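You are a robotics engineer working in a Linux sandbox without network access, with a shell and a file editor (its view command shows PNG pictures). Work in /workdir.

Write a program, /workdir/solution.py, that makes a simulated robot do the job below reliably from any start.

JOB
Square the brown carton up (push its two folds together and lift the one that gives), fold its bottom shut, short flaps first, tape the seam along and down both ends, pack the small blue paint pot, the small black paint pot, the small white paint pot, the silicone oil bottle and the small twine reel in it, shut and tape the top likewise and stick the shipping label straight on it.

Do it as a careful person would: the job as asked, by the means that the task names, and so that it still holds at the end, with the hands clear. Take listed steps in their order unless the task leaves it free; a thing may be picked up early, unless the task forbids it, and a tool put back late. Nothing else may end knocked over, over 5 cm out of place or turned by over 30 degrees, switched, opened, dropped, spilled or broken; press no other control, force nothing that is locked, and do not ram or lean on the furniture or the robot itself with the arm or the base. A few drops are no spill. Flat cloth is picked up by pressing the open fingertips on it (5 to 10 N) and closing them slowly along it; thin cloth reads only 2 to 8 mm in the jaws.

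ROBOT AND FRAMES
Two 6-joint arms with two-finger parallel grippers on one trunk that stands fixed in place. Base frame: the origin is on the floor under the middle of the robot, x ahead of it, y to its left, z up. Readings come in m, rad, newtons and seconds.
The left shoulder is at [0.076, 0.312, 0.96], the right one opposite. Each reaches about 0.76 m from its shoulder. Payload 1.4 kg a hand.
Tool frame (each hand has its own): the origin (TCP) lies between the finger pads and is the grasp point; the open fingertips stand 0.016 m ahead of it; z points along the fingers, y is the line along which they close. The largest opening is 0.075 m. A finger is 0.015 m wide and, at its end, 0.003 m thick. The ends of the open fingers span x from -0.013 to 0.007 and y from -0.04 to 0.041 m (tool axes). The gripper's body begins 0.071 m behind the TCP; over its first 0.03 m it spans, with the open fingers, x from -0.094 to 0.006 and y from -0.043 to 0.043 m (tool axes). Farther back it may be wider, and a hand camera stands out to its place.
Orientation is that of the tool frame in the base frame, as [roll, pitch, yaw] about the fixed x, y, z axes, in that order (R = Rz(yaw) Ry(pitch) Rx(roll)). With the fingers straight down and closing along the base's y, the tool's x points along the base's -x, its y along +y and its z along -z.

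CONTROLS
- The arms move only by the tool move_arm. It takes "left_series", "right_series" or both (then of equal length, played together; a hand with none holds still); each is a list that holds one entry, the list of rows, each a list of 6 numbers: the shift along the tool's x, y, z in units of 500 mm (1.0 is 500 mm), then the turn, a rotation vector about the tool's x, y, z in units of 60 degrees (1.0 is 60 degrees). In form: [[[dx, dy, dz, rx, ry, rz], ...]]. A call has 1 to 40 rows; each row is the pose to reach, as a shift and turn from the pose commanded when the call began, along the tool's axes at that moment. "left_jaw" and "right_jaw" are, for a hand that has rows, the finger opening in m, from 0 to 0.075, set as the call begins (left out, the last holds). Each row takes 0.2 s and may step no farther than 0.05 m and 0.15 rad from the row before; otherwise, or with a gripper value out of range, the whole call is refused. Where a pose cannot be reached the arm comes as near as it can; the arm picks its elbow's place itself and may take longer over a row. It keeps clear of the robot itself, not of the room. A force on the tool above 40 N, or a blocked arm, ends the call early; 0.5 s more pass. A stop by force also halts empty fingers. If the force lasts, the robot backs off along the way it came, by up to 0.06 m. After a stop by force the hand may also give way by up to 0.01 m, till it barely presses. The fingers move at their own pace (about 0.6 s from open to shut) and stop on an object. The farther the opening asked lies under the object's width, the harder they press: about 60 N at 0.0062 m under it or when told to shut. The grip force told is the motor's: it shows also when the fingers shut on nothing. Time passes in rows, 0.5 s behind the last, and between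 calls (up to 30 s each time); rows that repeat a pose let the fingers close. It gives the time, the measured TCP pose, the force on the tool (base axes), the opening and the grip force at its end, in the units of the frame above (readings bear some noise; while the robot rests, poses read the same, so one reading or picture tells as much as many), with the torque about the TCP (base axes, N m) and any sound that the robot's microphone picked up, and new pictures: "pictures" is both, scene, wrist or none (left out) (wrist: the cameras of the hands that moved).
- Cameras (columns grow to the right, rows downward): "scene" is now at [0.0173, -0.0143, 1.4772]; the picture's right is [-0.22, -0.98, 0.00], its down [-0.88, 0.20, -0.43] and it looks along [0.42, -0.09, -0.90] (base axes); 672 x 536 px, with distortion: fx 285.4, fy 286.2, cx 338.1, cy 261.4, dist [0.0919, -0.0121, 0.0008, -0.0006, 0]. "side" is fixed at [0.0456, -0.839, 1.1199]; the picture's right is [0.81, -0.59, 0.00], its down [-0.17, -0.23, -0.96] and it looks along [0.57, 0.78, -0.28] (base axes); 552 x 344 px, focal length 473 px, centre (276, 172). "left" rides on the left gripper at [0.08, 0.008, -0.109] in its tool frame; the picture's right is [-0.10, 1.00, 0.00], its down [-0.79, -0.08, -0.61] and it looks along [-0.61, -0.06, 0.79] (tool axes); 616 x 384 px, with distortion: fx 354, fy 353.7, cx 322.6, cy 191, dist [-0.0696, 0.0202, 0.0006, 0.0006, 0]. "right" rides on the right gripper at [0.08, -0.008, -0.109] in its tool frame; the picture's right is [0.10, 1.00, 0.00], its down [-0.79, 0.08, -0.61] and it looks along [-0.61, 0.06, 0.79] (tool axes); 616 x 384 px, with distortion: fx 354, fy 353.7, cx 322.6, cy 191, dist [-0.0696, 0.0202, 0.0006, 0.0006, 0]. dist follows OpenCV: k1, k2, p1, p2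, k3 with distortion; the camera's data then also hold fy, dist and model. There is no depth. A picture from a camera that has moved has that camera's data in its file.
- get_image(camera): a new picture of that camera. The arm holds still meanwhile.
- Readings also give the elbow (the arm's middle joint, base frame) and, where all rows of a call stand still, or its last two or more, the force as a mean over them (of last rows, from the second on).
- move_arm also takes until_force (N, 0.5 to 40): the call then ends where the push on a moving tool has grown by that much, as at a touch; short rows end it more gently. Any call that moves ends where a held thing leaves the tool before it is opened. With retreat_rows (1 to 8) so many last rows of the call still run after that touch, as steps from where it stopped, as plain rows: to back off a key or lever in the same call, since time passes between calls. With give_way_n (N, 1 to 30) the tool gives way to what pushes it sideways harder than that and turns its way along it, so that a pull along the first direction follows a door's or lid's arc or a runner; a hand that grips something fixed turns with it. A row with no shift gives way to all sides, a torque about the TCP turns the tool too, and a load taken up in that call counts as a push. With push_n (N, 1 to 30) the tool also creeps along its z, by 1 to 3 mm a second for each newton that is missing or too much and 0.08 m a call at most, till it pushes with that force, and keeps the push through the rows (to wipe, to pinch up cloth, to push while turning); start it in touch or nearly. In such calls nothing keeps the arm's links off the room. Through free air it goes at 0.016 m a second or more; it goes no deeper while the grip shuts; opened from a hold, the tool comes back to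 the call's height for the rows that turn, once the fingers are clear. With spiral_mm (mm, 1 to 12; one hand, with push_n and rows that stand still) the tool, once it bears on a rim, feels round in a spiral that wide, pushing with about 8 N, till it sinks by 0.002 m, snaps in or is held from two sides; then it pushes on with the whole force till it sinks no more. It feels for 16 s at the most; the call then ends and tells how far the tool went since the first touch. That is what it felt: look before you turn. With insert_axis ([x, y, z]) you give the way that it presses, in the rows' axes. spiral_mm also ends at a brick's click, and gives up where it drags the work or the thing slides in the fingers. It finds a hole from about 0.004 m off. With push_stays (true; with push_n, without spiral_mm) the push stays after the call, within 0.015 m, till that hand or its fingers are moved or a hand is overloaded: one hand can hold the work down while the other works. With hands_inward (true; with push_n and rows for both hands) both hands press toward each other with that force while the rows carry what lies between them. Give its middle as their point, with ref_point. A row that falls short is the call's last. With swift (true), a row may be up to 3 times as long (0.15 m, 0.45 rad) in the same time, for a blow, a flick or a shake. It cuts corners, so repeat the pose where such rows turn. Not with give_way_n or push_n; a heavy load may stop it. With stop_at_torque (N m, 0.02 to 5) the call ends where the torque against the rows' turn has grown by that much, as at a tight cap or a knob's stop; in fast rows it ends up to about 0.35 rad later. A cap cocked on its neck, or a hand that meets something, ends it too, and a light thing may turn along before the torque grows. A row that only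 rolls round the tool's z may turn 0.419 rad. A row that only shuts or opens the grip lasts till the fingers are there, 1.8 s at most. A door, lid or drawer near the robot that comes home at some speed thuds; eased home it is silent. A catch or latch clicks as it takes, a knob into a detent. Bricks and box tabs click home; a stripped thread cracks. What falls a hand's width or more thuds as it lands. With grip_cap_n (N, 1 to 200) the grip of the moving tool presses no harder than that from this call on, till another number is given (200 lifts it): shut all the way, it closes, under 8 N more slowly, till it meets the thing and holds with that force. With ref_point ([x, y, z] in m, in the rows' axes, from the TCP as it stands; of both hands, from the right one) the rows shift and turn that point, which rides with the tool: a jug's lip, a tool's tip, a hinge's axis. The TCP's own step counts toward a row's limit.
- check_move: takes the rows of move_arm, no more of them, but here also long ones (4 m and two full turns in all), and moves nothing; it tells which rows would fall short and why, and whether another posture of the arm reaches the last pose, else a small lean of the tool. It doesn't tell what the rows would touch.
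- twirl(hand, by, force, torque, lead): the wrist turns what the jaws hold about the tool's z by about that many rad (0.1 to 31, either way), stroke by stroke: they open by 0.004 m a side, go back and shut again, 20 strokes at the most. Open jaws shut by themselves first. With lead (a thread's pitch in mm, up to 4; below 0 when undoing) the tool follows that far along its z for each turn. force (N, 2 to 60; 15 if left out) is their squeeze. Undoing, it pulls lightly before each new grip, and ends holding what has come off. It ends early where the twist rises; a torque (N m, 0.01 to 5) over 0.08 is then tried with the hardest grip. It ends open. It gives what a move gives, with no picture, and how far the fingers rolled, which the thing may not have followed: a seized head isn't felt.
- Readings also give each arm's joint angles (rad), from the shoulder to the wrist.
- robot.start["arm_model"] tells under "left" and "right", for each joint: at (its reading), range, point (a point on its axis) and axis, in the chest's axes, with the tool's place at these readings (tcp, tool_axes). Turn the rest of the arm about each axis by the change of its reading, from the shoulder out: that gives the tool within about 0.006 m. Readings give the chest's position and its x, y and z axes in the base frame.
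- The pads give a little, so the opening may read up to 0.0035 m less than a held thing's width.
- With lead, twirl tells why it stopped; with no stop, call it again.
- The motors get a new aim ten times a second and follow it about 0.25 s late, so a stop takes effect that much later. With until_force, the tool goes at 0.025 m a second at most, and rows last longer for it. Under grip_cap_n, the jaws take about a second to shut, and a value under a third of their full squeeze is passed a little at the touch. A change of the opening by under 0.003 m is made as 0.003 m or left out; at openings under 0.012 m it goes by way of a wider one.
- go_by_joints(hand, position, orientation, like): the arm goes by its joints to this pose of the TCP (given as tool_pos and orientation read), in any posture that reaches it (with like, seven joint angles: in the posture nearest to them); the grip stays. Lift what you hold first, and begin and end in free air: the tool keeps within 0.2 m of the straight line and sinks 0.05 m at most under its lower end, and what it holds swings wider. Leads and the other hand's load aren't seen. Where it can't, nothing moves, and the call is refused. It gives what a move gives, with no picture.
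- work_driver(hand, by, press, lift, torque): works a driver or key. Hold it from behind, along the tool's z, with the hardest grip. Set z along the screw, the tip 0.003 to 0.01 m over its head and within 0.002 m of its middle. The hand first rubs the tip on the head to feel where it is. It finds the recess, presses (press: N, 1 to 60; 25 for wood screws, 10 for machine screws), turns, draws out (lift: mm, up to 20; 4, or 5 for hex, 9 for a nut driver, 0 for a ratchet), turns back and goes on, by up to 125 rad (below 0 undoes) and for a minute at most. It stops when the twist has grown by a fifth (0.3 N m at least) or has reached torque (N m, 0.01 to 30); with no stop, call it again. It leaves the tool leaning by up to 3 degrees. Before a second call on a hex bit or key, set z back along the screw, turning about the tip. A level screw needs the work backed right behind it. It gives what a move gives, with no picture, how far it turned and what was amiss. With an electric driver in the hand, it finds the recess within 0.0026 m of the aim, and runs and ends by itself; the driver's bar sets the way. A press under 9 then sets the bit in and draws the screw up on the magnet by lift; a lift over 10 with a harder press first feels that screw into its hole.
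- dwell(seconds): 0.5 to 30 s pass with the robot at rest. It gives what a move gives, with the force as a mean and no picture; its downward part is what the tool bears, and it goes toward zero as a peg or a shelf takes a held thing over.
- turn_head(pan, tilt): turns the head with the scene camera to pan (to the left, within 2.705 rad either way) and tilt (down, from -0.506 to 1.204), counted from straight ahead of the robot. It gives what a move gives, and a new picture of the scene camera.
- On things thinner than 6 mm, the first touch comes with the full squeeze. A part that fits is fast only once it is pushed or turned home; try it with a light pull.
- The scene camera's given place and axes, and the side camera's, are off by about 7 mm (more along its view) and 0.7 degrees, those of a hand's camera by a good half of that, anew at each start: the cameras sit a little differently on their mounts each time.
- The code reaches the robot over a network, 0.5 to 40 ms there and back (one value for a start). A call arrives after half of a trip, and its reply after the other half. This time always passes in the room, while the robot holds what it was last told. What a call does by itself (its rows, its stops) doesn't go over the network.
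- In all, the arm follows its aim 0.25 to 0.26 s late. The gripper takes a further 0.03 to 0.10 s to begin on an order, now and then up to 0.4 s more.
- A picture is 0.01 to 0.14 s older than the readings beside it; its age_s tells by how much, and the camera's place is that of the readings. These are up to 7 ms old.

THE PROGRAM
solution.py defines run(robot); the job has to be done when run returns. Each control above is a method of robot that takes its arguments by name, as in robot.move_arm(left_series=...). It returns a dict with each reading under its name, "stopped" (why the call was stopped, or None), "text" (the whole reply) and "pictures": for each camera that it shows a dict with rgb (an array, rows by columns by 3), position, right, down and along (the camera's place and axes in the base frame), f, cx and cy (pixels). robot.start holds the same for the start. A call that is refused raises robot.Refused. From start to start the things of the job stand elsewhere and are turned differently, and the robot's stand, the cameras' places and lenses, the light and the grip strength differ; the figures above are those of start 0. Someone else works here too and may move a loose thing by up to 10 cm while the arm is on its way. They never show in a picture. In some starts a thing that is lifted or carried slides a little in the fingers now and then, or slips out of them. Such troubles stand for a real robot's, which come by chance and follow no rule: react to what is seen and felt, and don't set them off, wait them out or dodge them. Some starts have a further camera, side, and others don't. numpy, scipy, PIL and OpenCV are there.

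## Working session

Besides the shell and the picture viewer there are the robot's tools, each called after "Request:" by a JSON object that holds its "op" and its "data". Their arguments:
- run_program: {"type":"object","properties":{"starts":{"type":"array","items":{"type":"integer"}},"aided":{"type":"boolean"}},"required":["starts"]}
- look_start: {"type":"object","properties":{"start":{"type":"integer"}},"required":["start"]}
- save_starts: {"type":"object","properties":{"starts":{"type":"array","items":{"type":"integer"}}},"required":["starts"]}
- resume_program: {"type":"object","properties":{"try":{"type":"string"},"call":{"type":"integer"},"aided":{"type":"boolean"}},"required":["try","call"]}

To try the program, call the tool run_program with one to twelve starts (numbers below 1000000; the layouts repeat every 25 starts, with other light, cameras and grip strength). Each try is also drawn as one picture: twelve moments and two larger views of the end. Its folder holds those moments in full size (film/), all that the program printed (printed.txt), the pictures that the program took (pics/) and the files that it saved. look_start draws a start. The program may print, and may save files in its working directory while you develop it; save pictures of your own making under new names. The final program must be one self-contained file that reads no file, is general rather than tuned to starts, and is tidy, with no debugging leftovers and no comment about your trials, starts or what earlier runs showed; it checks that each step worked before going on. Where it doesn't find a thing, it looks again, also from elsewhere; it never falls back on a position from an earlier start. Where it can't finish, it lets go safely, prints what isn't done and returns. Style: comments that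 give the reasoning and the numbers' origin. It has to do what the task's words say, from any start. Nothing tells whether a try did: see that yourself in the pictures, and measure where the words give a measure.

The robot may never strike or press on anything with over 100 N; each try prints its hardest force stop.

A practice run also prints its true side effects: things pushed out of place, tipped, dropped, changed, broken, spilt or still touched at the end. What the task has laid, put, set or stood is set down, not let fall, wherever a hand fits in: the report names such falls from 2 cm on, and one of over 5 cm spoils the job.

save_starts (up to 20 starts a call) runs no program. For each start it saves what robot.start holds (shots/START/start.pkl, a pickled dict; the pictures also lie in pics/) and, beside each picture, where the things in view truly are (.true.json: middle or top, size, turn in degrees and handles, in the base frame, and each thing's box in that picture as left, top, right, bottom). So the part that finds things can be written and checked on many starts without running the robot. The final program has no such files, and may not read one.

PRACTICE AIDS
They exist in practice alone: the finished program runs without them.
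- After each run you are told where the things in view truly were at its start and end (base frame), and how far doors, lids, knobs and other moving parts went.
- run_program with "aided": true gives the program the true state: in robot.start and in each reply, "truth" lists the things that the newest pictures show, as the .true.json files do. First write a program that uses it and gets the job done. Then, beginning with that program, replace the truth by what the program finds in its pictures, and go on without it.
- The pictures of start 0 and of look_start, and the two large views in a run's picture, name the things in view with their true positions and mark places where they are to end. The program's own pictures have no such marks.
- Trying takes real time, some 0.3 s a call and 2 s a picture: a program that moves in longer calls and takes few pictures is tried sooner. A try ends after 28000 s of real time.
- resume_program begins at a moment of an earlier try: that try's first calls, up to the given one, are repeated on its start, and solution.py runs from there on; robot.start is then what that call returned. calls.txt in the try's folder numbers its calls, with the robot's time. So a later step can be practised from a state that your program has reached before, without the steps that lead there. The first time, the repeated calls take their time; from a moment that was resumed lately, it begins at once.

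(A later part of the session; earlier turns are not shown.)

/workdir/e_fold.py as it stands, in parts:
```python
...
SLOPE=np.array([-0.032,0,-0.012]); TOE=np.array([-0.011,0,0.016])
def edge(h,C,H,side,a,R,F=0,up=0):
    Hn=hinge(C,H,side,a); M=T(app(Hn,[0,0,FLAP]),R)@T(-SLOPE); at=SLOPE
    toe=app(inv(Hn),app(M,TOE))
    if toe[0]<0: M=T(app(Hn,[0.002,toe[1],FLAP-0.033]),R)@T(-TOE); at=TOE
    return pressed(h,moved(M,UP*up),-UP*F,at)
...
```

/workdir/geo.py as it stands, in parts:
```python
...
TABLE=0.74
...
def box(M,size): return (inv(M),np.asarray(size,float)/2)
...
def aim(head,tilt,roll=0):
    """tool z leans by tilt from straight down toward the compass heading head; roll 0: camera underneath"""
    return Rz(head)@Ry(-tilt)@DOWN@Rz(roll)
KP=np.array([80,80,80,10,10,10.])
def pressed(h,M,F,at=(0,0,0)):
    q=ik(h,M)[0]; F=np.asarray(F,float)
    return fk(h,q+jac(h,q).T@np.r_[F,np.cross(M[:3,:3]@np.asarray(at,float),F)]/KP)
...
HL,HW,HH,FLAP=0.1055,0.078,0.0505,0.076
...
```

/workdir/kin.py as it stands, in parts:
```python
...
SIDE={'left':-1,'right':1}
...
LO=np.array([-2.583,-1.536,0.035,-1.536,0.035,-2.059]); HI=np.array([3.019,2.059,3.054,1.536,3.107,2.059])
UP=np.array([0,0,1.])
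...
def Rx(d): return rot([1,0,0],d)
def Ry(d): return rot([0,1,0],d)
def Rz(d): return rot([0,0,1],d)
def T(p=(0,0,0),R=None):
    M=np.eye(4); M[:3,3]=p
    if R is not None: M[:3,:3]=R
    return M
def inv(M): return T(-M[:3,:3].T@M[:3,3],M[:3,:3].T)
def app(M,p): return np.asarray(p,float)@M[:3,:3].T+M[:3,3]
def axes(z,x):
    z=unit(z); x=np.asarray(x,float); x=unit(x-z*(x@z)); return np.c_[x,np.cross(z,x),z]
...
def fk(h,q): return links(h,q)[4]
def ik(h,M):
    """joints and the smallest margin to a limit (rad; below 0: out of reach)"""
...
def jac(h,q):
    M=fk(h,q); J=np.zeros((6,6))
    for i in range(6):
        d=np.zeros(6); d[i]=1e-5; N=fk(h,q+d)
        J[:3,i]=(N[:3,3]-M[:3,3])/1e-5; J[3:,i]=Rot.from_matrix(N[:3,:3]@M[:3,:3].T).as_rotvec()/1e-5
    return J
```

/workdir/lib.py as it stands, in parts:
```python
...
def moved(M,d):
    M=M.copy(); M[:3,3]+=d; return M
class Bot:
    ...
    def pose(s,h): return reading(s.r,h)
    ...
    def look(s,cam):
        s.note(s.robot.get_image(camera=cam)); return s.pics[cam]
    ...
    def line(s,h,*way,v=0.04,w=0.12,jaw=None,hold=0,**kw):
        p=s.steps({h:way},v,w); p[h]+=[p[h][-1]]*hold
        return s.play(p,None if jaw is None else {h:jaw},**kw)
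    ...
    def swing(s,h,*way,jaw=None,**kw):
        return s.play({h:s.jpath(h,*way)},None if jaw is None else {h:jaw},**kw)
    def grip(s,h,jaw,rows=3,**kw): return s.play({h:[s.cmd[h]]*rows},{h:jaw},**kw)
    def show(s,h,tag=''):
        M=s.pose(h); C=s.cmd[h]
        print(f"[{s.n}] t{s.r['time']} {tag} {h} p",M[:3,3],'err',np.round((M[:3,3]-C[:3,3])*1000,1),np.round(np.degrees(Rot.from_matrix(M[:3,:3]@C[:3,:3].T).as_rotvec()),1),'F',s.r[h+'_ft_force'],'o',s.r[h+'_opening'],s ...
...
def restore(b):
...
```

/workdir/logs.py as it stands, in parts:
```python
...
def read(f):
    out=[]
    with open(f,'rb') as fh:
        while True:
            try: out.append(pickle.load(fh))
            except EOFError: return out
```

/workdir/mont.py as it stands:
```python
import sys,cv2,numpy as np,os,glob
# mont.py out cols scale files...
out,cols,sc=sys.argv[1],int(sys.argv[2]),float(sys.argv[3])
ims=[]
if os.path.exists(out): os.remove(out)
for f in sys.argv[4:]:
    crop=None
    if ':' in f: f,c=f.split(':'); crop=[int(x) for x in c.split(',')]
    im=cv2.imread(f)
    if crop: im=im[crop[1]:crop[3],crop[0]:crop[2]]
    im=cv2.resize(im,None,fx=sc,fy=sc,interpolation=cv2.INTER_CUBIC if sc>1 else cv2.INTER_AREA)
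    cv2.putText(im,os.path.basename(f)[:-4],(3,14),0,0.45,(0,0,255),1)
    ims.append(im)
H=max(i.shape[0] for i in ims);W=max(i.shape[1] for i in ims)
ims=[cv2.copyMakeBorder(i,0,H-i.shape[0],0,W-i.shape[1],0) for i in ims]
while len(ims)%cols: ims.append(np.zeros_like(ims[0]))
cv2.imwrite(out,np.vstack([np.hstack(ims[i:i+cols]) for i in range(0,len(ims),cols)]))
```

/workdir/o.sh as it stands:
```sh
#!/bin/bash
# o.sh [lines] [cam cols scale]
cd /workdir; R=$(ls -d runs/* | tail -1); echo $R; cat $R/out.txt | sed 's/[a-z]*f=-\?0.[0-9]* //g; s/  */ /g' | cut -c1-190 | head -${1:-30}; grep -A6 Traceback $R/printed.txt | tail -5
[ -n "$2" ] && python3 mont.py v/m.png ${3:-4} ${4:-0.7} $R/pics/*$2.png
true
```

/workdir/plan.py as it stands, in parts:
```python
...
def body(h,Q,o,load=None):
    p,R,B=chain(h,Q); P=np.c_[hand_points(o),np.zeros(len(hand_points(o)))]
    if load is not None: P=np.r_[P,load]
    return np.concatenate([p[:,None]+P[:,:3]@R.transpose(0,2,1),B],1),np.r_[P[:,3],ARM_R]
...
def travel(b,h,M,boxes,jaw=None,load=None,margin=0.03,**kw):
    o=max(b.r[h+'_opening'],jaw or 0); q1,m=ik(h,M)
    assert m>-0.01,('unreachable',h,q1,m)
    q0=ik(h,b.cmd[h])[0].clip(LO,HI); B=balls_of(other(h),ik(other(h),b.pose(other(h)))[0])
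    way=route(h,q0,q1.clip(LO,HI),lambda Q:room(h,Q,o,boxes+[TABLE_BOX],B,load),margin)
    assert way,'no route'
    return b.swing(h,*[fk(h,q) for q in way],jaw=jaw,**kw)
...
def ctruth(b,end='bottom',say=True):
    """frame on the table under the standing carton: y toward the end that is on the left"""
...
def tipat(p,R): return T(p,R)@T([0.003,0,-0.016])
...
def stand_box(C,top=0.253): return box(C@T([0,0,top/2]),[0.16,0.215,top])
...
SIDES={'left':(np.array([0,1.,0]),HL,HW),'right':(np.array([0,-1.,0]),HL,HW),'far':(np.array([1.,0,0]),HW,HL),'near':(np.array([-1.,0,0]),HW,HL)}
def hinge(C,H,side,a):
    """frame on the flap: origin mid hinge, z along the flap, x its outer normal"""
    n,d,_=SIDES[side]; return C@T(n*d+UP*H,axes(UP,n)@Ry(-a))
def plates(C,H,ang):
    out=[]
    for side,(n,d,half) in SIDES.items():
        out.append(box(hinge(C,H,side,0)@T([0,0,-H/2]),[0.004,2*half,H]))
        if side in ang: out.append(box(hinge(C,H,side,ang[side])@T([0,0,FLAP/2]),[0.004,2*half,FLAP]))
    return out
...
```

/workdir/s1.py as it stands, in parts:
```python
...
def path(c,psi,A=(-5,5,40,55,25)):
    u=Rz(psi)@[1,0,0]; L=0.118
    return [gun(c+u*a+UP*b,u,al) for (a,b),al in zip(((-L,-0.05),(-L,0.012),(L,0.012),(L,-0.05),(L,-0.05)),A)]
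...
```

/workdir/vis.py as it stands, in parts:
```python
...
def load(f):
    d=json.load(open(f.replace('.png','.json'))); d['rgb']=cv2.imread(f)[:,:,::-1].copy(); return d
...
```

Request:
{"op": "resume_program", "data": {"try": "runs/032_start15", "call": 127, "aided": true}}

```text
start 15: the program crashed; ended at 162 s after 26 calls; force stops 0; side effects: none; picture: runs/034_start15/film.png
truly, at the start (base frame, m): brown carton middle [0.475, -0.122, 0.742], turned -90.0 degrees; small blue paint pot middle [0.383, 0.095, 0.776], turned 95.0 degrees; brown carton inside top [0.43, -0.122, 0.821], turned -90.0 degrees; small black paint pot middle [0.366, 0.171, 0.776], turned 103.0 degrees; small white paint pot middle [0.349, 0.247, 0.776], turned 111.0 degrees; silicone oil bottle middle [0.454, 0.144, 0.783], turned 103.0 degrees; small twine reel middle [0.434, 0.232, 0.772], turned -77.0 degrees; shipping label middle [0.589, 0.14, 0.815], turned -90.0 degrees; brown carton left bottom flap middle [0.389, -0.094, 0.748], turned to 0.0 degrees (shut 90.0, open 0.0); brown carton front bottom flap middle [0.385, -0.122, 0.742], turned to 0.0 degrees (shut 90.0, open 0.0); brown carton left wall middle [0.475, -0.094, 0.748], turned to 2.0 degrees (shut 90.0, open 0.0); brown carton back bottom flap middle [0.385, -0.277, 0.751], turned to 0.0 degrees (shut 90.0, open 0.0); brown carton right bottom flap middle [0.389, -0.305, 0.744], turned to -0.0 degrees (shut 90.0, open 0.0); brown carton back wall middle [0.475, -0.277, 0.751], turned to 178.0 degrees (shut 90.0, open 0.0); brown carton right wall middle [0.475, -0.305, 0.744], turned to 2.0 degrees (shut 90.0, open 0.0); brown carton left top flap middle [0.561, -0.094,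 0.748], turned to 0.0 degrees (shut 90.0, open 0.0)
truly, at the end (base frame, m): brown carton middle [0.341, -0.053, 0.869], turned -78.0 degrees; small blue paint pot middle [0.383, 0.095, 0.776], turned 94.0 degrees; brown carton inside top [0.418, -0.036, 0.914], turned -78.0 degrees; small black paint pot middle [0.366, 0.171, 0.776], turned 102.0 degrees; small white paint pot middle [0.349, 0.247, 0.776], turned 110.0 degrees; silicone oil bottle middle [0.454, 0.144, 0.783], turned 102.0 degrees; small twine reel middle [0.434, 0.232, 0.772], turned -78.0 degrees; shipping label middle [0.589, 0.14, 0.815], turned -90.0 degrees; brown carton right bottom flap middle [0.438, -0.123, 0.949], turned to 33.7 degrees (shut 90.0, open 0.0); brown carton back bottom flap middle [0.5, -0.028, 0.959], turned to -3.7 degrees (shut 90.0, open 0.0); brown carton front bottom flap middle [0.341, -0.053, 0.959], turned to 0.5 degrees (shut 90.0, open 0.0); brown carton right wall middle [0.442, -0.145, 0.869], turned to 86.3 degrees (shut 90.0, open 0.0); brown carton back wall middle [0.497, -0.028, 0.869], turned to 93.7 degrees (shut 90.0, open 0.0); brown carton left bottom flap middle [0.396, 0.064, 0.955], turned to -0.4 degrees (shut 90.0, open 0.0); brown carton right top flap middle [0.442, -0.145, 0.783], turned to -0.0 degrees (shut 90.0, open 0.0); brown carton left wall middle [0.396, 0.064, 0.869], turned to 86.3 degrees (shut 90.0, open 0.0)
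truly, parts that move: brown carton left bottom flap turns from 90 (shut) to 0 (open) degrees: 0 at the start, -0.4 to 0 on the way, -0.4 at the end; brown carton front bottom flap turns from 90 (shut) to 0 (open) degrees: 0 at the start, 0 to 0.5 on the way, 0.5 at the end; brown carton left wall turns from 90 (shut) to 0 (open) degrees: 2 at the start, 2 to 86.3 on the way, 86.3 at the end; brown carton back bottom flap turns from 90 (shut) to 0 (open) degrees: 0 at the start, -7.8 to 0 on the way, -3.7 at the end; brown carton right bottom flap turns from 90 (shut) to 0 (open) degrees: -0 at the start, -0 to 69 on the way, 33.7 at the end; brown carton back wall turns from 90 (shut) to 0 (open) degrees: 178 at the start, 93.7 to 178 on the way, 93.7 at the end; brown carton right wall turns from 90 (shut) to 0 (open) degrees: 2 at the start, 2 to 86.3 on the way, 86.3 at the end; brown carton left top flap turns from 90 (shut) to 0 (open) degrees: 0 at the start, 0 to 0 on the way, 0 at the end
Traceback (most recent call last):
  File "solution.py", line 17, in run
    travel(b,h,edge(h,C,H,side,0,R,0,0.045),[stand_box(C)],jaw=0,margin=0.015); a0=0
    ~~~~~~^^^^^^^^^^^^^^^^^^^^^^^^^^^^^^^^^^^^^^^^^^^^^^^^^^^^^^^^^^^^^^^^^^^^
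  File "/workdir/plan.py", line 51, in travel
    assert m>-0.01,('unreachable',h,q1,m)
           ^^^^^^^
AssertionError: ('unreachable', 'right', array([0.797, 0.5  , 1.11 , 1.099, 1.557, 2.115]), np.float64(-0.05598006353555274))
```

```bash
cd /workdir; ./o.sh 40 side 3 0.7
```

```text
runs/034_start15
restored from /workdir/runs/032_start15/log.pkl
 C [ 0.422 -0.117 0.916] 12 bb=-1.1 rb=1.2 rw=82.0
[0.41, 0.6, 0.7, 0.79]
[2] t138.7 right p [ 0.449 -0.254 0.984] err [ 5.8 -1.2 9.9] [ 0.3 -1.5 -0.5] F [-1.1, 0.6, 6.0] o 0.0 35.8 
[3] t141.0 right p [ 0.444 -0.231 0.983] err [ 9.6 -9.2 18.5] [-1. -3.6 -0.7] F [-0.3, -2.0, 4.7] o 0.0 35.5 
 C [ 0.42 -0.108 0.916] 12 bb=-1.1 rb=12.1 bt=1.2 rw=81.4
 C [ 0.418 -0.091 0.916] 12 bb=-1.1 lw=81.4 rw=81.4
[5] t144.9 right p [ 0.444 -0.228 0.985] err [ 4.1 -0.9 10.1] [ 0.2 -1.2 0.3] F [1.1, 0.0, 2.8] o 0.0 35.6 
[6] t147.2 right p [ 0.439 -0.171 0.964] err [14.8 -5.4 25.6] [-0.5 -5.1 -0.5] F [-0.4, -0.8, 5.5] o 0.0 35.4 
 C [ 0.417 -0.086 0.916] 13 bb=-5.5 rb=42.8 lw=80.9 rw=80.9
 C [ 0.416 -0.067 0.916] 13 bb=-3.9 rb=18.6 lw=81.1 rw=81.1
[8] t151.3 right p [ 0.439 -0.18 0.979] err [ 4.3 -0.3 8. ] [ 0.6 -1.1 0.3] F [-0.7, 0.0, 2.8] o 0.0 35.6 
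[9] t153.6 right p [ 0.433 -0.138 0.945] err [11.5 -3.5 27.6] [-0.1 -3.9 -0.2] F [0.4, -1.3, 7.7] o 0.0 35.6 
 C [ 0.417 -0.064 0.916] 13 bb=-7.8 rb=60.2 lw=83.2 rw=83.2
 C [ 0.417 -0.049 0.916] 13 bb=-3.9 rb=28.4 lw=83.9 rw=83.9
[11] t157.5 right p [ 0.438 -0.149 0.976] err [ 4.9 1.3 10. ] [ 0.7 -1.3 0.4] F [0.6, 0.5, 1.9] o 0.0 35.5 
[12] t159.8 right p [ 0.445 -0.135 0.929] err [21.4 -7. 41.9] [-2.1 -7.3 -1.4] F [-0.6, -0.6, 12.5] o 0.0 35.4 
 C [ 0.42 -0.041 0.916] 13 bb=-5.5 rb=69.0 bt=3.0 rw=85.6
 C [ 0.419 -0.04 0.916] 12 bb=-3.7 rb=33.7 lw=86.3 rw=86.3
[-0.05, 0.05, 0.09, 0.06]
  File "<frozen runpy>", line 88, in _run_code
  File "solution.py", line 17, in run
    travel(b,h,edge(h,C,H,side,0,R,0,0.045),[stand_box(C)],jaw=0,margin=0.015); a0=0
```

View /workdir/v/m.png

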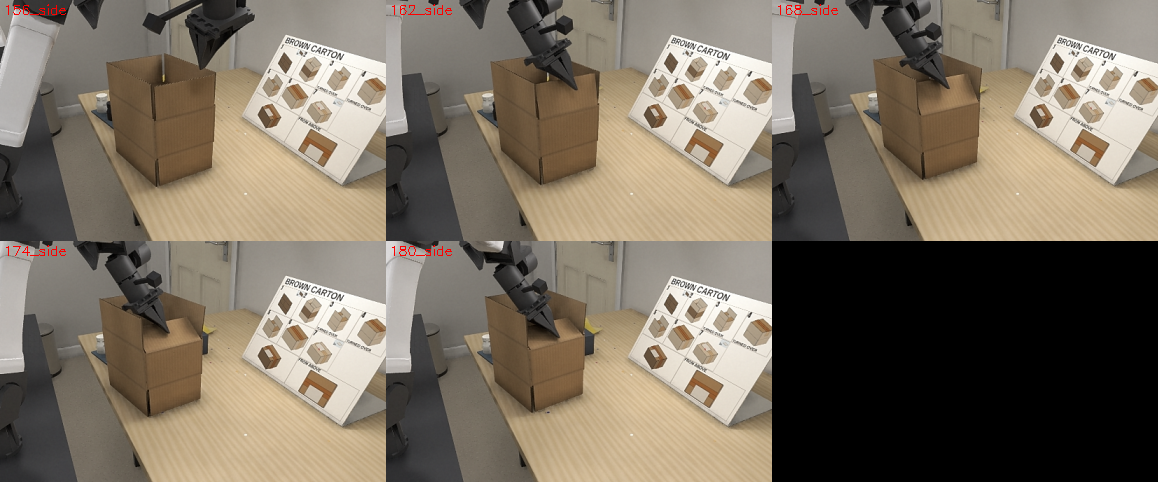

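```bash
cd /workdir; cat > solution.py <<'E'
import sys; sys.path.insert(0,'/workdir')
from lib import *
from plan import *
from e_fold import edge,SLOPE,TOE
def run(robot):
    sys.stdout=open('out.txt','w',buffering=1)
    b=Bot(robot); restore(b); H=0.177; h='right'
    C=ctruth(b); D=T([0.42,-0.19,TABLE],Rz(12)); g=T([0,HL,0.23],aim(0,35))
    travel(b,'left',C@g@T([0,0,-0.06]),[stand_box(C)],jaw=0.06); b.line('left',C@g); b.grip('left',0)
    b.swing(h,T([0.33,-0.45,1.05],aim(0,30)))
    b.line('left',moved(C@g,UP*0.005),moved(D@g,UP*0.005),moved(D@g,-UP*0.008),v=0.03); b.show('left'); C=ctruth(b)
    lean=lambda side,s,f=20:axes(C[:3,:3]@Rx(s*SIDES[side][0][1])@Ry(-f)@[0,0,-1],C[:3,:3]@SIDES[side][0]+[-0.3,0,0])
    def toe(side,a,R,F,r=0.058): 
        Hn=hinge(C,H,side,a); return pressed(h,T(app(Hn,[0.002,0,r]),R)@T(-TOE),-Hn[:3,0]*F,TOE)
    R=lean('right',-8,15)
    travel(b,h,toe('right',-25,R,0),[stand_box(C)],jaw=0,margin=0.015); a0=-25
    for m in (45,90,120,150):
        b.line(h,*[toe('right',a,R,np.clip(a/12,0,6)) for a in np.linspace(a0,m,8)[1:]],v=0.02); b.show(h); ctruth(b); a0=m
    b.look('side')
    b.line(h,moved(toe('right',90,R,0),UP*0.12),v=0.045); ctruth(b)
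    b.grip('left',0.05); b.line('left',D@g@T([0,0,-0.06])); travel(b,'left',T([0.33,0.2,1.05],aim(-30,30)),[stand_box(C)]); C=ctruth(b)
    R=lean('left',15,22); side='left'
    travel(b,h,edge(h,C,H,side,0,R,0,0.04),[stand_box(C)],jaw=0,margin=0.015)
    b.line(h,edge(h,C,H,side,0,R,6),*[edge(h,C,H,side,a,R,9) for a in (10,20,30,40,50)],v=0.015); b.show(h); C=ctruth(b)
    b.line(h,*[toe(side,a,R,7) for a in (70,90,110,130,150)],v=0.015); b.show(h); ctruth(b); b.look('side')
    b.line(h,moved(toe(side,90,R,0),UP*0.11),v=0.045); C=ctruth(b); b.look('side')
    side='far'; R=C[:3,:3]@aim(0,40,90)
    def tp(a,F): Hn=hinge(C,H,side,a); return pressed(h,tipat(app(Hn,[0.002,0,0.06]),R),-Hn[:3,0]*F-UP*F/2,[0,0,0.016])
    side='near'; R=C[:3,:3]@aim(0,30,-90)
    travel(b,h,tp(-25,0),[stand_box(C)],margin=0.015)
    g=T([HW,0.06,0.232],aim(-90,45,0))
    travel(b,'left',C@g@T([0,0,-0.06]),[stand_box(C)],jaw=0.05,margin=0.01); b.line('left',C@g); b.grip('left',0); b.line('left',moved(C@g,-UP*0.03)); C=ctruth(b)
    for a,F in ((0,2),(10,5),(20,8),(35,9),(60,8),(90,8)):
        b.line(h,tp(a,F),v=0.015); b.show(h); ctruth(b)
    b.look('side')
E
cat > dry.py <<'E'
"""dry run of solution.py with ideal kinematics and a still carton: catches unreachable poses and bugs"""
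import sys,glob,pickle,logs,numpy as np,builtins
import lib,plan
from kin import *
run,tm=sys.argv[1],float(sys.argv[2]); c=[float(x) for x in sys.argv[3].split(',')]
e=[e for e in logs.read(f'runs/{run}/log.pkl') if e['r']['time']<=tm][-1]
class Fake:
    class Refused(Exception): pass
    def __init__(s): s.r=dict(e['r']); s.r.pop('truth',0); s.start=s.r; s.cmd={h:e['cmd'][h] for h in SIDE}
    def move_arm(s,**a):
        s.r={k:v for k,v in s.r.items() if ' hand' not in k}; s.r['stopped']=None
        for h in SIDE:
            if h+'_series' in a:
                Ms=[s.cmd[h]@T(np.array(r[:3])*0.5,Rot.from_rotvec(np.array(r[3:])*np.pi/3).as_matrix()) for r in a[h+'_series'][0]]
                qm=[ik(h,M) for M in Ms]; m=min(x[1] for x in qm)
                if m<0: print('!! UNREACH',h,round(m,2),min(qm,key=lambda x:x[1])[0].round(2),'line',[f.lineno for f in __import__('traceback').extract_stack() if f.filename=='solution.py'],file=sys.stderr)
                s.cmd[h]=M=Ms[-1]; s.r[h+'_tool_pos']=list(M[:3,3]); s.r[h+'_orientation']=list(Rot.from_matrix(M[:3,:3]).as_euler('xyz'))
                if h+'_jaw' in a: s.r[h+'_opening']=a[h+'_jaw']
        return s.r
    def get_image(s,camera): return dict(s.r,pictures={camera:{}})
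    def dwell(s,seconds): return s.r
Cs=[T([c[i],c[i+1],0.74],Rz(c[i+2])) for i in range(0,len(c),3)]
plan.ctruth=lambda b,*a,**k: Cs.pop(0) if len(Cs)>1 else Cs[0]
import os; os.makedirs('/tmp/dry',exist_ok=True); src=open('solution.py').read(); os.chdir('/tmp/dry')
ns={}; exec(compile(src,'solution.py','exec'),ns); ns['run'](Fake()); print('dry ok',file=sys.stderr)
E
python3 dry.py 032_start15 135 0.422,-0.117,12,0.42,-0.19,12 2>&1 | tail -12
```

```text
!! UNREACH left -0.01 [0.96 0.94 0.5  1.43 2.13 1.09] line [11]
!! UNREACH left -0.16 [1.03 0.98 0.24 1.69 2.14 1.17] line [21]
!! UNREACH left -0.05 [1.03 0.98 0.24 1.54 2.14 1.17] line [21]
dry ok
```

```bash
cd /workdir; sed -i 's/g=T(\[0,HL,0.23\],aim(0,35))/g=T([0,HL,0.232],aim(0,50))/' solution.py; python3 dry.py 032_start15 135 0.422,-0.117,12,0.42,-0.19,12 2>&1 | tail
```

```text
dry ok
```

Request:
{"op": "resume_program", "data": {"try": "runs/032_start15", "call": 127, "aided": true}}

```text
start 15: the program ran to its end; ended at 192 s after 51 calls; force stops 0; side effects: pk carton is still touched; pk carton back bottom is still touched; picture: runs/035_start15/film.png
truly, at the start (base frame, m): brown carton middle [0.475, -0.122, 0.742], turned -90.0 degrees; small blue paint pot middle [0.383, 0.095, 0.776], turned 95.0 degrees; brown carton inside top [0.43, -0.122, 0.821], turned -90.0 degrees; small black paint pot middle [0.366, 0.171, 0.776], turned 103.0 degrees; small white paint pot middle [0.349, 0.247, 0.776], turned 111.0 degrees; silicone oil bottle middle [0.454, 0.144, 0.783], turned 103.0 degrees; small twine reel middle [0.434, 0.232, 0.772], turned -77.0 degrees; shipping label middle [0.589, 0.14, 0.815], turned -90.0 degrees; brown carton left bottom flap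 middle [0.389, -0.094, 0.748], turned to 0.0 degrees (shut 90.0, open 0.0); brown carton front bottom flap middle [0.385, -0.122, 0.742], turned to 0.0 degrees (shut 90.0, open 0.0); brown carton left wall middle [0.475, -0.094, 0.748], turned to 2.0 degrees (shut 90.0, open 0.0); brown carton back bottom flap middle [0.385, -0.277, 0.751], turned to 0.0 degrees (shut 90.0, open 0.0); brown carton right bottom flap middle [0.389, -0.305, 0.744], turned to -0.0 degrees (shut 90.0, open 0.0); brown carton back wall middle [0.475, -0.277, 0.751], turned to 178.0 degrees (shut 90.0, open 0.0); brown carton right wall middle [0.475, -0.305, 0.744], turned to 2.0 degrees (shut 90.0, open 0.0); brown carton left top flap middle [0.561, -0.094, 0.748], turned to 0.0 degrees (shut 90.0, open 0.0)
truly, at the end (base frame, m): brown carton middle [0.407, -0.198, 0.869], turned -68.0 degrees; small blue paint pot middle [0.383, 0.095, 0.776], turned 95.0 degrees; brown carton inside top [0.481, -0.168, 0.913], turned -68.0 degrees; small black paint pot middle [0.366, 0.171, 0.776], turned 103.0 degrees; small white paint pot middle [0.349, 0.247, 0.776], turned 111.0 degrees; silicone oil bottle middle [0.454, 0.144, 0.783], turned 103.0 degrees; small twine reel middle [0.434, 0.232, 0.772], turned -77.0 degrees; shipping label middle [0.589, 0.14, 0.815], turned -90.0 degrees; brown carton front bottom flap middle [0.409, -0.197, 0.959], turned to 1.5 degrees (shut 90.0, open 0.0); brown carton left bottom flap middle [0.452, -0.097, 0.943], turned to 43.3 degrees (shut 90.0, open 0.0); brown carton back bottom flap middle [0.556, -0.144, 0.957], turned to 2.0 degrees (shut 90.0, open 0.0); brown carton left wall middle [0.443, -0.071, 0.868], turned to 88.0 degrees (shut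 90.0, open 0.0); brown carton back wall middle [0.557, -0.144, 0.867], turned to 92.0 degrees (shut 90.0, open 0.0); brown carton right bottom flap middle [0.517, -0.256, 0.951], turned to 21.4 degrees (shut 90.0, open 0.0); brown carton front top flap middle [0.403, -0.199, 0.779], turned to -5.0 degrees (shut 90.0, open 0.0); brown carton right wall middle [0.521, -0.27, 0.868], turned to 88.0 degrees (shut 90.0, open 0.0)
truly, parts that move: brown carton left bottom flap turns from 90 (shut) to 0 (open) degrees: 0 at the start, -1.7 to 88.7 on the way, 43.3 at the end; brown carton front bottom flap turns from 90 (shut) to 0 (open) degrees: 0 at the start, -2.7 to 1.5 on the way, 1.5 at the end; brown carton left wall turns from 90 (shut) to 0 (open) degrees: 2 at the start, 2 to 88 on the way, 88 at the end; brown carton back bottom flap turns from 90 (shut) to 0 (open) degrees: 0 at the start, -12.4 to 2 on the way, 2 at the end; brown carton right bottom flap turns from 90 (shut) to 0 (open) degrees: -0 at the start, -0 to 43 on the way, 21.4 at the end; brown carton back wall turns from 90 (shut) to 0 (open) degrees: 178 at the start, 92 to 178 on the way, 92 at the end; brown carton right wall turns from 90 (shut) to 0 (open) degrees: 2 at the start, 2 to 88 on the way, 88 at the end; brown carton left top flap turns from 90 (shut) to 0 (open) degrees: 0 at the start, 0 to 0 on the way, -0 at the end
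```

```bash
cd /workdir; ./o.sh 50 side 3 0.7
```

```text
runs/035_start15
restored from /workdir/runs/032_start15/log.pkl
 C [ 0.422 -0.117 0.916] 12 bb=-1.1 rb=1.2 rw=82.0
[5] t143.3 left p [ 0.399 -0.084 0.976] err [ 1.1 2.6 11.9] [-0.6 -0.6 0.3] F [0.5, 0.8, 3.8] o 0.0025 50.7 
 C [ 0.436 -0.17 0.916] 20 bb=-1.1 lb=1.5 rb=1.2 bt=1.8 lw=83.1
[7] t148.1 right p [ 0.458 -0.246 0.969] err [ 13.5 -12.3 6.7] [-2. -2.5 -0.7] F [2.7, -2.4, 1.7] o 0.0 35.8 
 C [ 0.447 -0.162 0.917] 27 bb=-6.7 lb=3.0 rb=33.3 lw=76.0 rw=76.0
[8] t150.1 right p [ 0.463 -0.251 0.944] err [ 28.5 -19.2 31. ] [-3.2 -7.5 -1.5] F [2.4, -4.5, 9.9] o 0.0 35.5 
 C [ 0.451 -0.16 0.916] 29 bb=-12.4 fb=-2.7 lb=2.3 rb=43.0 lw=73.8 rw=73.8
[9] t152.0 right p [ 0.468 -0.255 0.944] err [25.2 -3.5 55. ] [-1. -9. -0.6] F [-2.1, 1.6, 21.9] o 0.0 35.8 
 C [ 0.451 -0.16 0.916] 29 bb=-12.3 fb=-2.2 lb=2.1 rb=42.8 lw=73.8 rw=73.8
[10] t153.9 right p [ 0.483 -0.261 0.942] err [21.9 19.3 66. ] [ 2.1 -8.9 0.4] F [-8.3, 5.5, 25.3] o 0.0 35.3 
 C [ 0.459 -0.164 0.919] 30 bb=-12.3 lb=-1.7 rb=41.9 lw=73.4 rw=73.4
 C [ 0.449 -0.163 0.918] 26 bb=-3.9 lb=1.6 rb=21.7 lw=77.8 rw=77.8
 C [ 0.445 -0.159 0.916] 25 bb=-3.8 rb=21.6 lw=77.7 rw=77.7
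[16] t170.1 right p [ 0.409 -0.086 0.965] err [23.1 16. 40.1] [ 5.8 -7.1 0.2] F [-0.1, -0.9, 8.3] o 0.0 35.5 
 C [ 0.45 -0.149 0.916] 19 bb=-3.8 fb=-2.3 lb=51.5 rb=21.5 lw=85.2 rw=85.2
[17] t172.9 right p [ 0.409 -0.04 0.921] err [19. 19.9 42.6] [ 6.6 -5.9 1.5] F [0.5, 0.7, 8.6] o 0.0 35.6 
 C [ 0.447 -0.131 0.939] 18 bb=-3.8 fb=-1.5 lb=88.7 rb=21.4 ft=-2.4 lw=87.5
 C [ 0.448 -0.174 0.916] 19 bb=-3.8 fb=-1.4 lb=43.4 rb=21.4 lw=86.4 rw=86.4
 C [ 0.453 -0.175 0.916] 20 bb=-2.6 fb=-1.4 lb=43.3 rb=21.4 lw=85.2 rw=85.2
[24] t186.6 right p [ 0.375 -0.206 0.991] err [-2.6 -2.3 -2.9] [-0.1 0.7 -0.5] F [-1.6, -1.1, 0.4] o 0.0 35.9 
 C [ 0.456 -0.175 0.917] 20 bb=-1.9 fb=-1.1 lb=43.3 rb=21.4 lw=85.4 rw=85.4
[25] t187.5 right p [ 0.383 -0.202 0.985] err [-9.9 -8. -7.5] [-1.4 2.6 -1.1] F [-2.7, -1.0, -1.4] o 0.0 36.1 
 C [ 0.463 -0.174 0.918] 20 lb=43.3 rb=21.4 bt=3.2 lw=85.8 rw=85.8
[26] t188.5 right p [ 0.39 -0.199 0.975] err [-13.1 -11.5 -8.5] [-2.3 3.2 -1.4] F [-3.3, -1.5, 0.9] o 0.0 35.8 
 C [ 0.471 -0.173 0.918] 22 bb=1.3 lb=43.3 rb=21.4 ft=1.1 lw=86.3 rw=86.3
[27] t189.4 right p [ 0.392 -0.195 0.957] err [-13.3 -10.2 -4.6] [-1.9 2.7 -1. ] F [-3.5, -1.5, 1.2] o 0.0 35.6 
 C [ 0.474 -0.173 0.917] 22 bb=1.4 lb=43.3 rb=21.4 ft=1.1 lw=86.6 rw=86.6
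[28] t190.6 right p [ 0.391 -0.194 0.931] err [-7.4 -4.1 5.1] [-0.6 1.1 -0. ] F [-3.6, -1.2, 3.0] o 0.0 35.1 
 C [ 0.475 -0.174 0.915] 21 fb=1.5 lb=43.3 rb=21.4 lw=87.9 rw=87.9
[29] t191.9 right p [ 0.399 -0.192 0.925] err [21.2 8.9 43.9] [ 1.9 -7.5 0.4] F [-7.0, 0.4, 18.6] o 0.0 35.5 
 C [ 0.483 -0.171 0.915] 22 bb=2.0 fb=1.5 lb=43.3 rb=21.4 ft=-5.0 lw=88.0 rw=88.0
```

View /workdir/v/m.png

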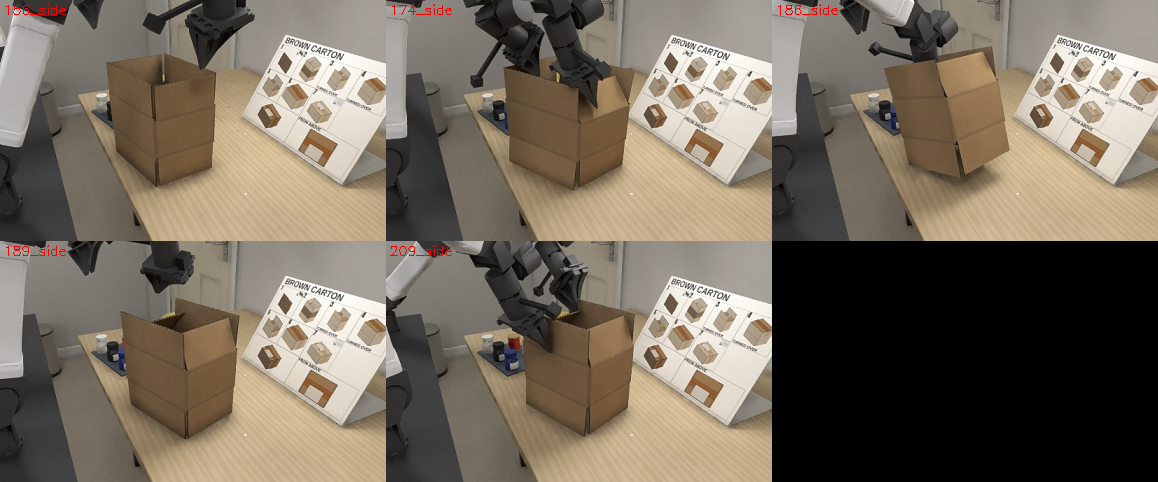

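```bash
cd /workdir; cat >> plan.py <<'E'
def servo(b,h,Ms,cap=14,gain=1.0,v=0.02,log=None,**kw):
    """lead the measured pose along Ms; the command runs ahead by what the soft joints lose, by at most cap N"""
    for M in Ms:
        q=ik(h,M)[0]; qc=ik(h,b.cmd[h])[0]; qm=ik(h,b.pose(h))[0]
        d=(qc-qm)*gain; F=np.linalg.lstsq(jac(h,q)[:3].T/KP[:,None],d,rcond=None)[0]
        d*=min(1,cap/max(np.linalg.norm(F),1e-6))
        b.line(h,fk(h,np.clip(q+d,LO+0.005,HI-0.005)),v=v,**kw); kw.pop('jaw',0)
    e=(b.pose(h)[:3,3]-M[:3,3])*1000
    print(f"   {h[0]} off",e.round(0),'F',b.r[h+'_ft_force'])
SLOPE=np.array([-0.032,0,-0.012]); TOE=np.array([-0.011,0,0.016]); FLAT=np.array([0.006,0,-0.012]); HEEL=np.array([0.006,0,0.016])
def rim(C,H,side,a,R,at=SLOPE,toe=TOE,s=0,up=0):
    Hn=hinge(C,H,side,a); M=T(app(Hn,[0,s,0.078]),R)@T(-at); p=app(inv(Hn),app(M,toe))
    if p[0]<0.002: M=T(app(Hn,[0.002,p[1],p[2]+np.clip((0.002-p[0]),0,0.06-p[2])]),R)@T(-toe)
    return moved(M,UP*up)
def face(C,H,side,a,R,at,r=0.06,s=0,gap=0.002): return T(app(hinge(C,H,side,a),[gap,s,r]),R)@T(-np.array(at))
def moved(M,d):
    M=M.copy(); M[:3,3]+=d; return M
E
cat > solution.py <<'E'
import sys; sys.path.insert(0,'/workdir')
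from lib import *
from plan import *
def run(robot):
    sys.stdout=open('out.txt','w',buffering=1)
    b=Bot(robot); restore(b); H=0.177; h='right'; L='left'
    C=ctruth(b); D=T([0.42,-0.19,TABLE],Rz(12)); g=T([0,-HL,0.228],aim(0,20))
    travel(b,h,C@g@T([0,0,-0.06]),[stand_box(C)],jaw=0.06); b.line(h,C@g); b.grip(h,0)
    b.line(h,moved(C@g,UP*0.01),moved(D@g,UP*0.01),D@g,v=0.03); b.grip(h,0.05); b.line(h,D@g@T([0,0,-0.06])); C=ctruth(b)
    lean=lambda side,s,f=20:axes(C[:3,:3]@Rx(s*SIDES[side][0][1])@Ry(-f)@[0,0,-1],C[:3,:3]@(SIDES[side][0]+[-0.3,0,0]))
    R=lean('left',15,22)
    travel(b,h,rim(C,H,'left',0,R,up=0.04),[stand_box(C)],jaw=0,margin=0.015)
    servo(b,h,[rim(C,H,'left',0,R,up=u) for u in (0.015,0)])
    for A in (range(8,50,8),range(56,91,11),(100,110)):
        servo(b,h,[rim(C,H,'left',a,R) for a in A]); ctruth(b)
    b.line(h,*[rim(C,H,'left',a,R,up=0.01) for a in (80,55,35)],rim(C,H,'left',35,R,up=0.06),v=0.045); C=ctruth(b); b.look('side')
    RA=C[:3,:3]@aim(0,22); FIN=[-0.003,-0.039,0.016]
    A=lambda a,**k:face(C,H,'right',a,RA,FIN,0.067,**k)
    travel(b,h,moved(A(0,gap=0.015),UP*0.04),[stand_box(C)],jaw=0.075,margin=0.015)
    RB=C[:3,:3]@aim(-75,48,0); B=lambda a,**k:face(C,H,'left',a,RB,HEEL,0.055,s=-0.035,**k)
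    print(app(inv(C),B(90)[:3,3]),app(inv(C),A(90)[:3,3]))
    travel(b,L,B(35,gap=0.03),[box(C@T([0,0,0.09]),[0.16,0.215,0.18])]+plates(C,H,dict(left=43,right=0,near=0,far=0)),jaw=0,margin=0.012)
    servo(b,L,[B(a) for a in (38,46,56,66,78,90,90)]); C=ctruth(b); b.look('side')
    servo(b,h,[A(0,gap=0.01)]+[A(a) for a in range(0,46,9)]); ctruth(b)
    servo(b,h,[A(a) for a in (55,65,75,85,90,90)]); C=ctruth(b); b.look('side')
    b.line(L,B(90,gap=0.012),B(90,gap=0.012)@T([0,0,-0.12])); servo(b,h,[A(90)]*2,cap=18); C=ctruth(b); b.look('side')
    RB=C[:3,:3]@aim(-50,62,0); B=lambda a,**k:rim(C,H,'far',a,RB,FLAT,HEEL,s=0.07,**k)
    print(app(inv(C),B(0)[:3,3]),app(inv(C),B(90)[:3,3]))
    travel(b,L,B(0,up=0.04),[stand_box(C)],margin=0.012)
    servo(b,L,[B(0,up=0.015)]+[B(a) for a in range(0,41,8)]); ctruth(b); b.look('side')
    b.line(h,moved(b.pose(h),UP*0.003)); b.line(h,b.cmd[h]@T([0,0,-0.13])); ctruth(b)
    servo(b,L,[B(a) for a in range(50,91,10)]); ctruth(b); b.look('side')
    b.line(L,*[B(a,up=0.01) for a in (70,50,30)],B(30,up=0.06)); ctruth(b); b.look('side')
E
python3 dry.py 032_start15 135 0.422,-0.117,12,0.42,-0.19,12 2>&1 | tail -12; grep -v off /tmp/dry/out.txt
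```

```text
dry ok
restored from /workdir/runs/032_start15/log.pkl
[0.033 0.058 0.194] [-0.009  0.001  0.193]
[0.087 0.06  0.255] [0.011 0.06  0.192]
```

Request:
{"op": "resume_program", "data": {"try": "runs/032_start15", "call": 127, "aided": true}}

```text
start 15: the program crashed; ended at 176 s after 50 calls; force stops 0; side effects: pk carton right bottom is still touched; pk carton left bottom is still touched; picture: runs/036_start15/film.png
truly, at the start (base frame, m): brown carton middle [0.475, -0.122, 0.742], turned -90.0 degrees; small blue paint pot middle [0.383, 0.095, 0.776], turned 95.0 degrees; brown carton inside top [0.43, -0.122, 0.821], turned -90.0 degrees; small black paint pot middle [0.366, 0.171, 0.776], turned 103.0 degrees; small white paint pot middle [0.349, 0.247, 0.776], turned 111.0 degrees; silicone oil bottle middle [0.454, 0.144, 0.783], turned 103.0 degrees; small twine reel middle [0.434, 0.232, 0.772], turned -77.0 degrees; shipping label middle [0.589, 0.14, 0.815], turned -90.0 degrees; brown carton left bottom flap middle [0.389, -0.094, 0.748], turned to 0.0 degrees (shut 90.0, open 0.0); brown carton front bottom flap middle [0.385, -0.122, 0.742], turned to 0.0 degrees (shut 90.0, open 0.0); brown carton left wall middle [0.475, -0.094, 0.748], turned to 2.0 degrees (shut 90.0, open 0.0); brown carton back bottom flap middle [0.385, -0.277, 0.751], turned to 0.0 degrees (shut 90.0, open 0.0); brown carton right bottom flap middle [0.389, -0.305, 0.744], turned to -0.0 degrees (shut 90.0, open 0.0); brown carton back wall middle [0.475, -0.277, 0.751], turned to 178.0 degrees (shut 90.0, open 0.0); brown carton right wall middle [0.475, -0.305, 0.744], turned to 2.0 degrees (shut 90.0, open 0.0); brown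 carton left top flap middle [0.561, -0.094, 0.748], turned to 0.0 degrees (shut 90.0, open 0.0)
truly, at the end (base frame, m): brown carton middle [0.355, -0.205, 0.869], turned -67.0 degrees; small blue paint pot middle [0.383, 0.095, 0.776], turned 95.0 degrees; brown carton inside top [0.428, -0.174, 0.914], turned -67.0 degrees; small black paint pot middle [0.366, 0.171, 0.776], turned 103.0 degrees; small white paint pot middle [0.349, 0.247, 0.776], turned 111.0 degrees; silicone oil bottle middle [0.454, 0.144, 0.783], turned 103.0 degrees; small twine reel middle [0.434, 0.232, 0.772], turned -77.0 degrees; shipping label middle [0.589, 0.14, 0.815], turned -90.0 degrees; brown carton left bottom flap middle [0.401, -0.112, 0.9], turned to 114.0 degrees (shut 90.0, open 0.0); brown carton right bottom flap middle [0.47, -0.273, 0.955], turned to 3.7 degrees (shut 90.0, open 0.0); brown carton back wall middle [0.504, -0.15, 0.869], turned to 92.7 degrees (shut 90.0, open 0.0); brown carton left wall middle [0.388, -0.079, 0.869], turned to 87.3 degrees (shut 90.0, open 0.0); brown carton front bottom flap middle [0.354, -0.205, 0.959], turned to -1.4 degrees (shut 90.0, open 0.0); brown carton back bottom flap middle [0.505, -0.149, 0.959], turned to -1.2 degrees (shut 90.0, open 0.0); brown carton back top flap middle [0.503, -0.15, 0.779], turned to 1.5 degrees (shut 90.0, open 0.0); brown carton right wall middle [0.471, -0.276, 0.869], turned to 87.3 degrees (shut 90.0, open 0.0)
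truly, parts that move: brown carton left bottom flap turns from 90 (shut) to 0 (open) degrees: 0 at the start, -0.5 to 131.9 on the way, 114 at the end; brown carton front bottom flap turns from 90 (shut) to 0 (open) degrees: 0 at the start, -2.2 to 0.5 on the way, -1.4 at the end; brown carton left wall turns from 90 (shut) to 0 (open) degrees: 2 at the start, 2 to 87.8 on the way, 87.3 at the end; brown carton back bottom flap turns from 90 (shut) to 0 (open) degrees: 0 at the start, -1.2 to 0 on the way, -1.2 at the end; brown carton right bottom flap turns from 90 (shut) to 0 (open) degrees: -0 at the start, -0 to 3.7 on the way, 3.7 at the end; brown carton back wall turns from 90 (shut) to 0 (open) degrees: 178 at the start, 92.2 to 178 on the way, 92.7 at the end; brown carton right wall turns from 90 (shut) to 0 (open) degrees: 2 at the start, 2 to 87.5 on the way, 87.3 at the end; brown carton left top flap turns from 90 (shut) to 0 (open) degrees: 0 at the start, -0.1 to 0 on the way, -0.1 at the end
Traceback (most recent call last):
  File "solution.py", line 25, in run
    servo(b,h,[A(a) for a in (55,65,75,85,90,90)]); C=ctruth(b); b.look('side')
    ~~~~~^^^^^^^^^^^^^^^^^^^^^^^^^^^^^^^^^^^^^^^^^
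  File "/workdir/plan.py", line 125, in servo
    b.line(h,fk(h,np.clip(q+d,LO+0.005,HI-0.005)),v=v,**kw); kw.pop('jaw',0)
    ~~~~~~^^^^^^^^^^^^^^^^^^^^^^^^^^^^^^^^^^^^^^^^^^^^^^^^^
  File "/workdir/lib.py", line 63, in line
    return s.play(p,None if jaw is None else {h:jaw},**kw)
           ~~~~~~^^^^^^^^^^^^^^^^^^^^^^^^^^^^^^^^^^^^^^^^^
  File "/workdir/lib.py", line 48, in play
    if s.shorts>4: raise RuntimeError('short')
                   ^^^^^^^^^^^^^^^^^^^^^^^^^^^
RuntimeError: short
```

```bash
cd /workdir; ./o.sh 50 side 4 0.7
```

```text
runs/036_start15
restored from /workdir/runs/032_start15/log.pkl
 C [ 0.422 -0.117 0.916] 12 bb=-1.1 rb=1.2 rw=82.0
 C [ 0.422 -0.182 0.916] 13 bb=-1.1 lw=84.0 rw=84.0
 r off [-0. 1. 2.] F [0.2, 0.7, 0.9]
 r off [ 0. -7. -4.] F [0.1, 0.3, 5.4]
 C [ 0.426 -0.19 0.916] 12 bb=-1.1 fb=-1.9 lb=50.7 lw=85.4 rw=85.4
 r off [1. 3. 7.] F [-0.3, 1.8, 6.1]
 C [ 0.433 -0.218 0.916] 12 bb=-1.2 fb=-1.4 lb=58.0 lw=86.4
 r off [12. 9. 18.] F [-2.4, 2.6, 13.6]
 C [ 0.437 -0.22 0.919] 12 bb=-1.2 fb=-1.4 lb=62.4 bt=3.9 ft=-1.5 lw=87.8
 C [ 0.431 -0.24 0.916] 14 bb=-1.2 fb=-1.5 lb=31.4 lw=85.8
[0.033 0.058 0.194] [-0.009 0.001 0.193]
 l off [ -8. 3. -23.] F [-1.2, 1.1, 2.6]
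 C [ 0.428 -0.202 0.937] 13 bb=-1.2 lb=131.1 bt=1.7 lw=87.5 rw=87.5
 SHORT right row 1 (row 1: the arm would meet the other arm; short by 0.009 m and 0.0 rad)
 SHORT right row 1 (row 1: the arm would meet the other arm; short by 0.01 m and 0.0 rad)
 SHORT right row 1 (row 1: the arm would meet the other arm; short by 0.015 m and 0.0 rad)
 r off [ 6. -25. 15.] F [0.7, -0.5, 1.4]
 C [ 0.429 -0.178 0.916] 23 bb=-1.2 fb=-1.4 lb=113.9 rb=3.7 bt=1.5 lw=87.3 rw=87.3
 SHORT right row 1 (row 1: the arm would meet the other arm; short by 0.014 m and 0.0 rad)
 SHORT right row 1 (row 1: the arm would meet the other arm; short by 0.016 m and 0.0 rad)
  File "<frozen runpy>", line 88, in _run_code
  File "solution.py", line 25, in run
    servo(b,h,[A(a) for a in (55,65,75,85,90,90)]); C=ctruth(b); b.look('side')
```

View /workdir/v/m.png

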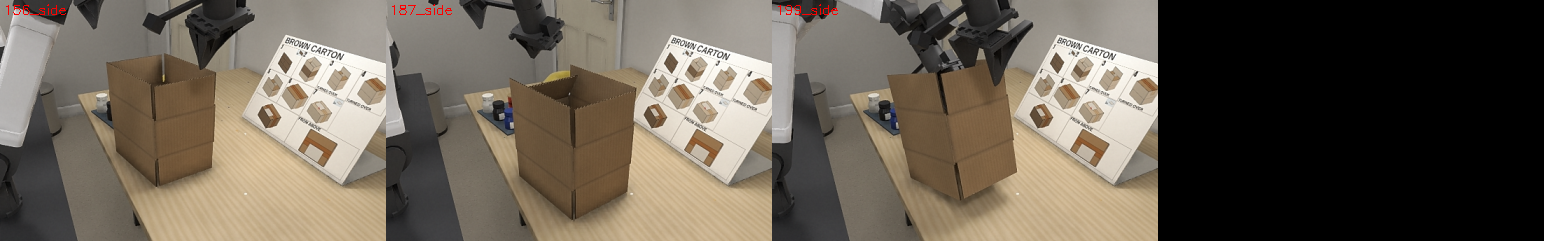

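```bash
cd /workdir; cat > solution.py <<'E'
import sys; sys.path.insert(0,'/workdir')
from lib import *
from plan import *
def run(robot):
    sys.stdout=open('out.txt','w',buffering=1)
    b=Bot(robot); H=0.177; h='right'; L='left'
    b.line(h,moved(b.pose(h),[0,-0.05,0.04]))
    b.line(L,moved(b.pose(L),[0,0,0.03]),moved(b.pose(L),[-0.02,0.05,0.09])); C=ctruth(b); robot.dwell(seconds=15); ctruth(b)
    b.swing(L,T([0.33,0.2,1.05],aim(-30,30)))
    lean=lambda side,s,f=20:axes(C[:3,:3]@Rx(s*SIDES[side][0][1])@Ry(-f)@[0,0,-1],C[:3,:3]@(SIDES[side][0]+[-0.5,0,0]))
    R=lean('left',0,14); P=lambda a,**k:face(C,H,'left',a,R,[-0.003,0,0.016],0.058,s=-0.01,**k)
    travel(b,h,moved(P(60),UP*0.06),[stand_box(C,0.24)],jaw=0,margin=0.01)
    servo(b,h,[P(55,gap=0.012)]+[P(a) for a in range(60,141,10)],gain=0.9); ctruth(b); b.look('side'); robot.dwell(seconds=15); ctruth(b)
    b.line(h,*[P(a,gap=0.004) for a in (120,100,80,60)],moved(P(60),UP*0.06)); C=ctruth(b); robot.dwell(seconds=15); ctruth(b)
    # arm to arm probe, in free air
    out=[]; rs=np.random.default_rng(1)
    b.swing(h,T([0.4,-0.45,1.1],aim(0,40)))
    for k in range(8):
        b.swing(L,T([0.45,-0.05,1.12],aim(rs.uniform(-80,-30),rs.uniform(50,70),rs.uniform(-80,60))),jaw=0.075*(k%2)); b.grip(h,0.075*(k//4))
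        I=inv(b.cmd[h]); q0=ik(h,b.cmd[h])[0]; n=0
        while n<14:
            M=T(rs.uniform([0.4,-0.1,1.07],[0.52,-0.04,1.17]),aim(rs.uniform(-10,70),rs.uniform(25,70),rs.uniform(-90,90)))
            q,m=ik(h,M)
            if m<0.05: continue
            Q=np.linspace(q0,q,41)[1:]; rows=[]
            for x in Q:
                D=I@fk(h,x); rows.append([float(x) for x in np.r_[D[:3,3]/0.5,Rot.from_matrix(D[:3,:3]).as_rotvec()/(np.pi/3)]])
            out.append((ik(L,b.cmd[L])[0],b.r['left_opening'],b.r['right_opening'],Q,robot.check_move(right_series=[rows])['text'])); n+=1
    pickle.dump(out,open('probe.pkl','wb'))
E
cat > fita.py <<'E'
from plan import *
import pickle,re,glob
np.set_printoptions(precision=3,suppress=True,linewidth=200)
out=pickle.load(open(sorted(glob.glob('runs/*/probe.pkl'))[-1],'rb'))
def d(ql,ol,o,q):
    A,ra=body('left',ql,ol); B,rb=body('right',q,o); D=cdist(A[0],B[0])-ra[:,None]-rb
    i,j=np.unravel_index(D.argmin(),D.shape); return round(D.min()*1000),i,j
bad=[];ok=[]
for ql,ol,o,Q,t in out:
    m=re.search(r'row (\d+): the arm would meet the other',t)
    if m: k=int(m.group(1))-1; bad.append((d(ql,ol,o,Q[k])[0],int(ol>0.03)+int(o>0.03),d(ql,0.075,0.075,Q[k])[0]))
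    elif 'every' in t: ok.append(min(d(ql,ol,o,q)[0] for q in Q[-8:]))
bad=np.array(bad)
for k in range(3): print(k,np.sort(bad[bad[:,1]==k,0]),np.sort(bad[bad[:,1]==k,2]))
print(sorted(ok))
E
echo
```

```text
(no output)
```

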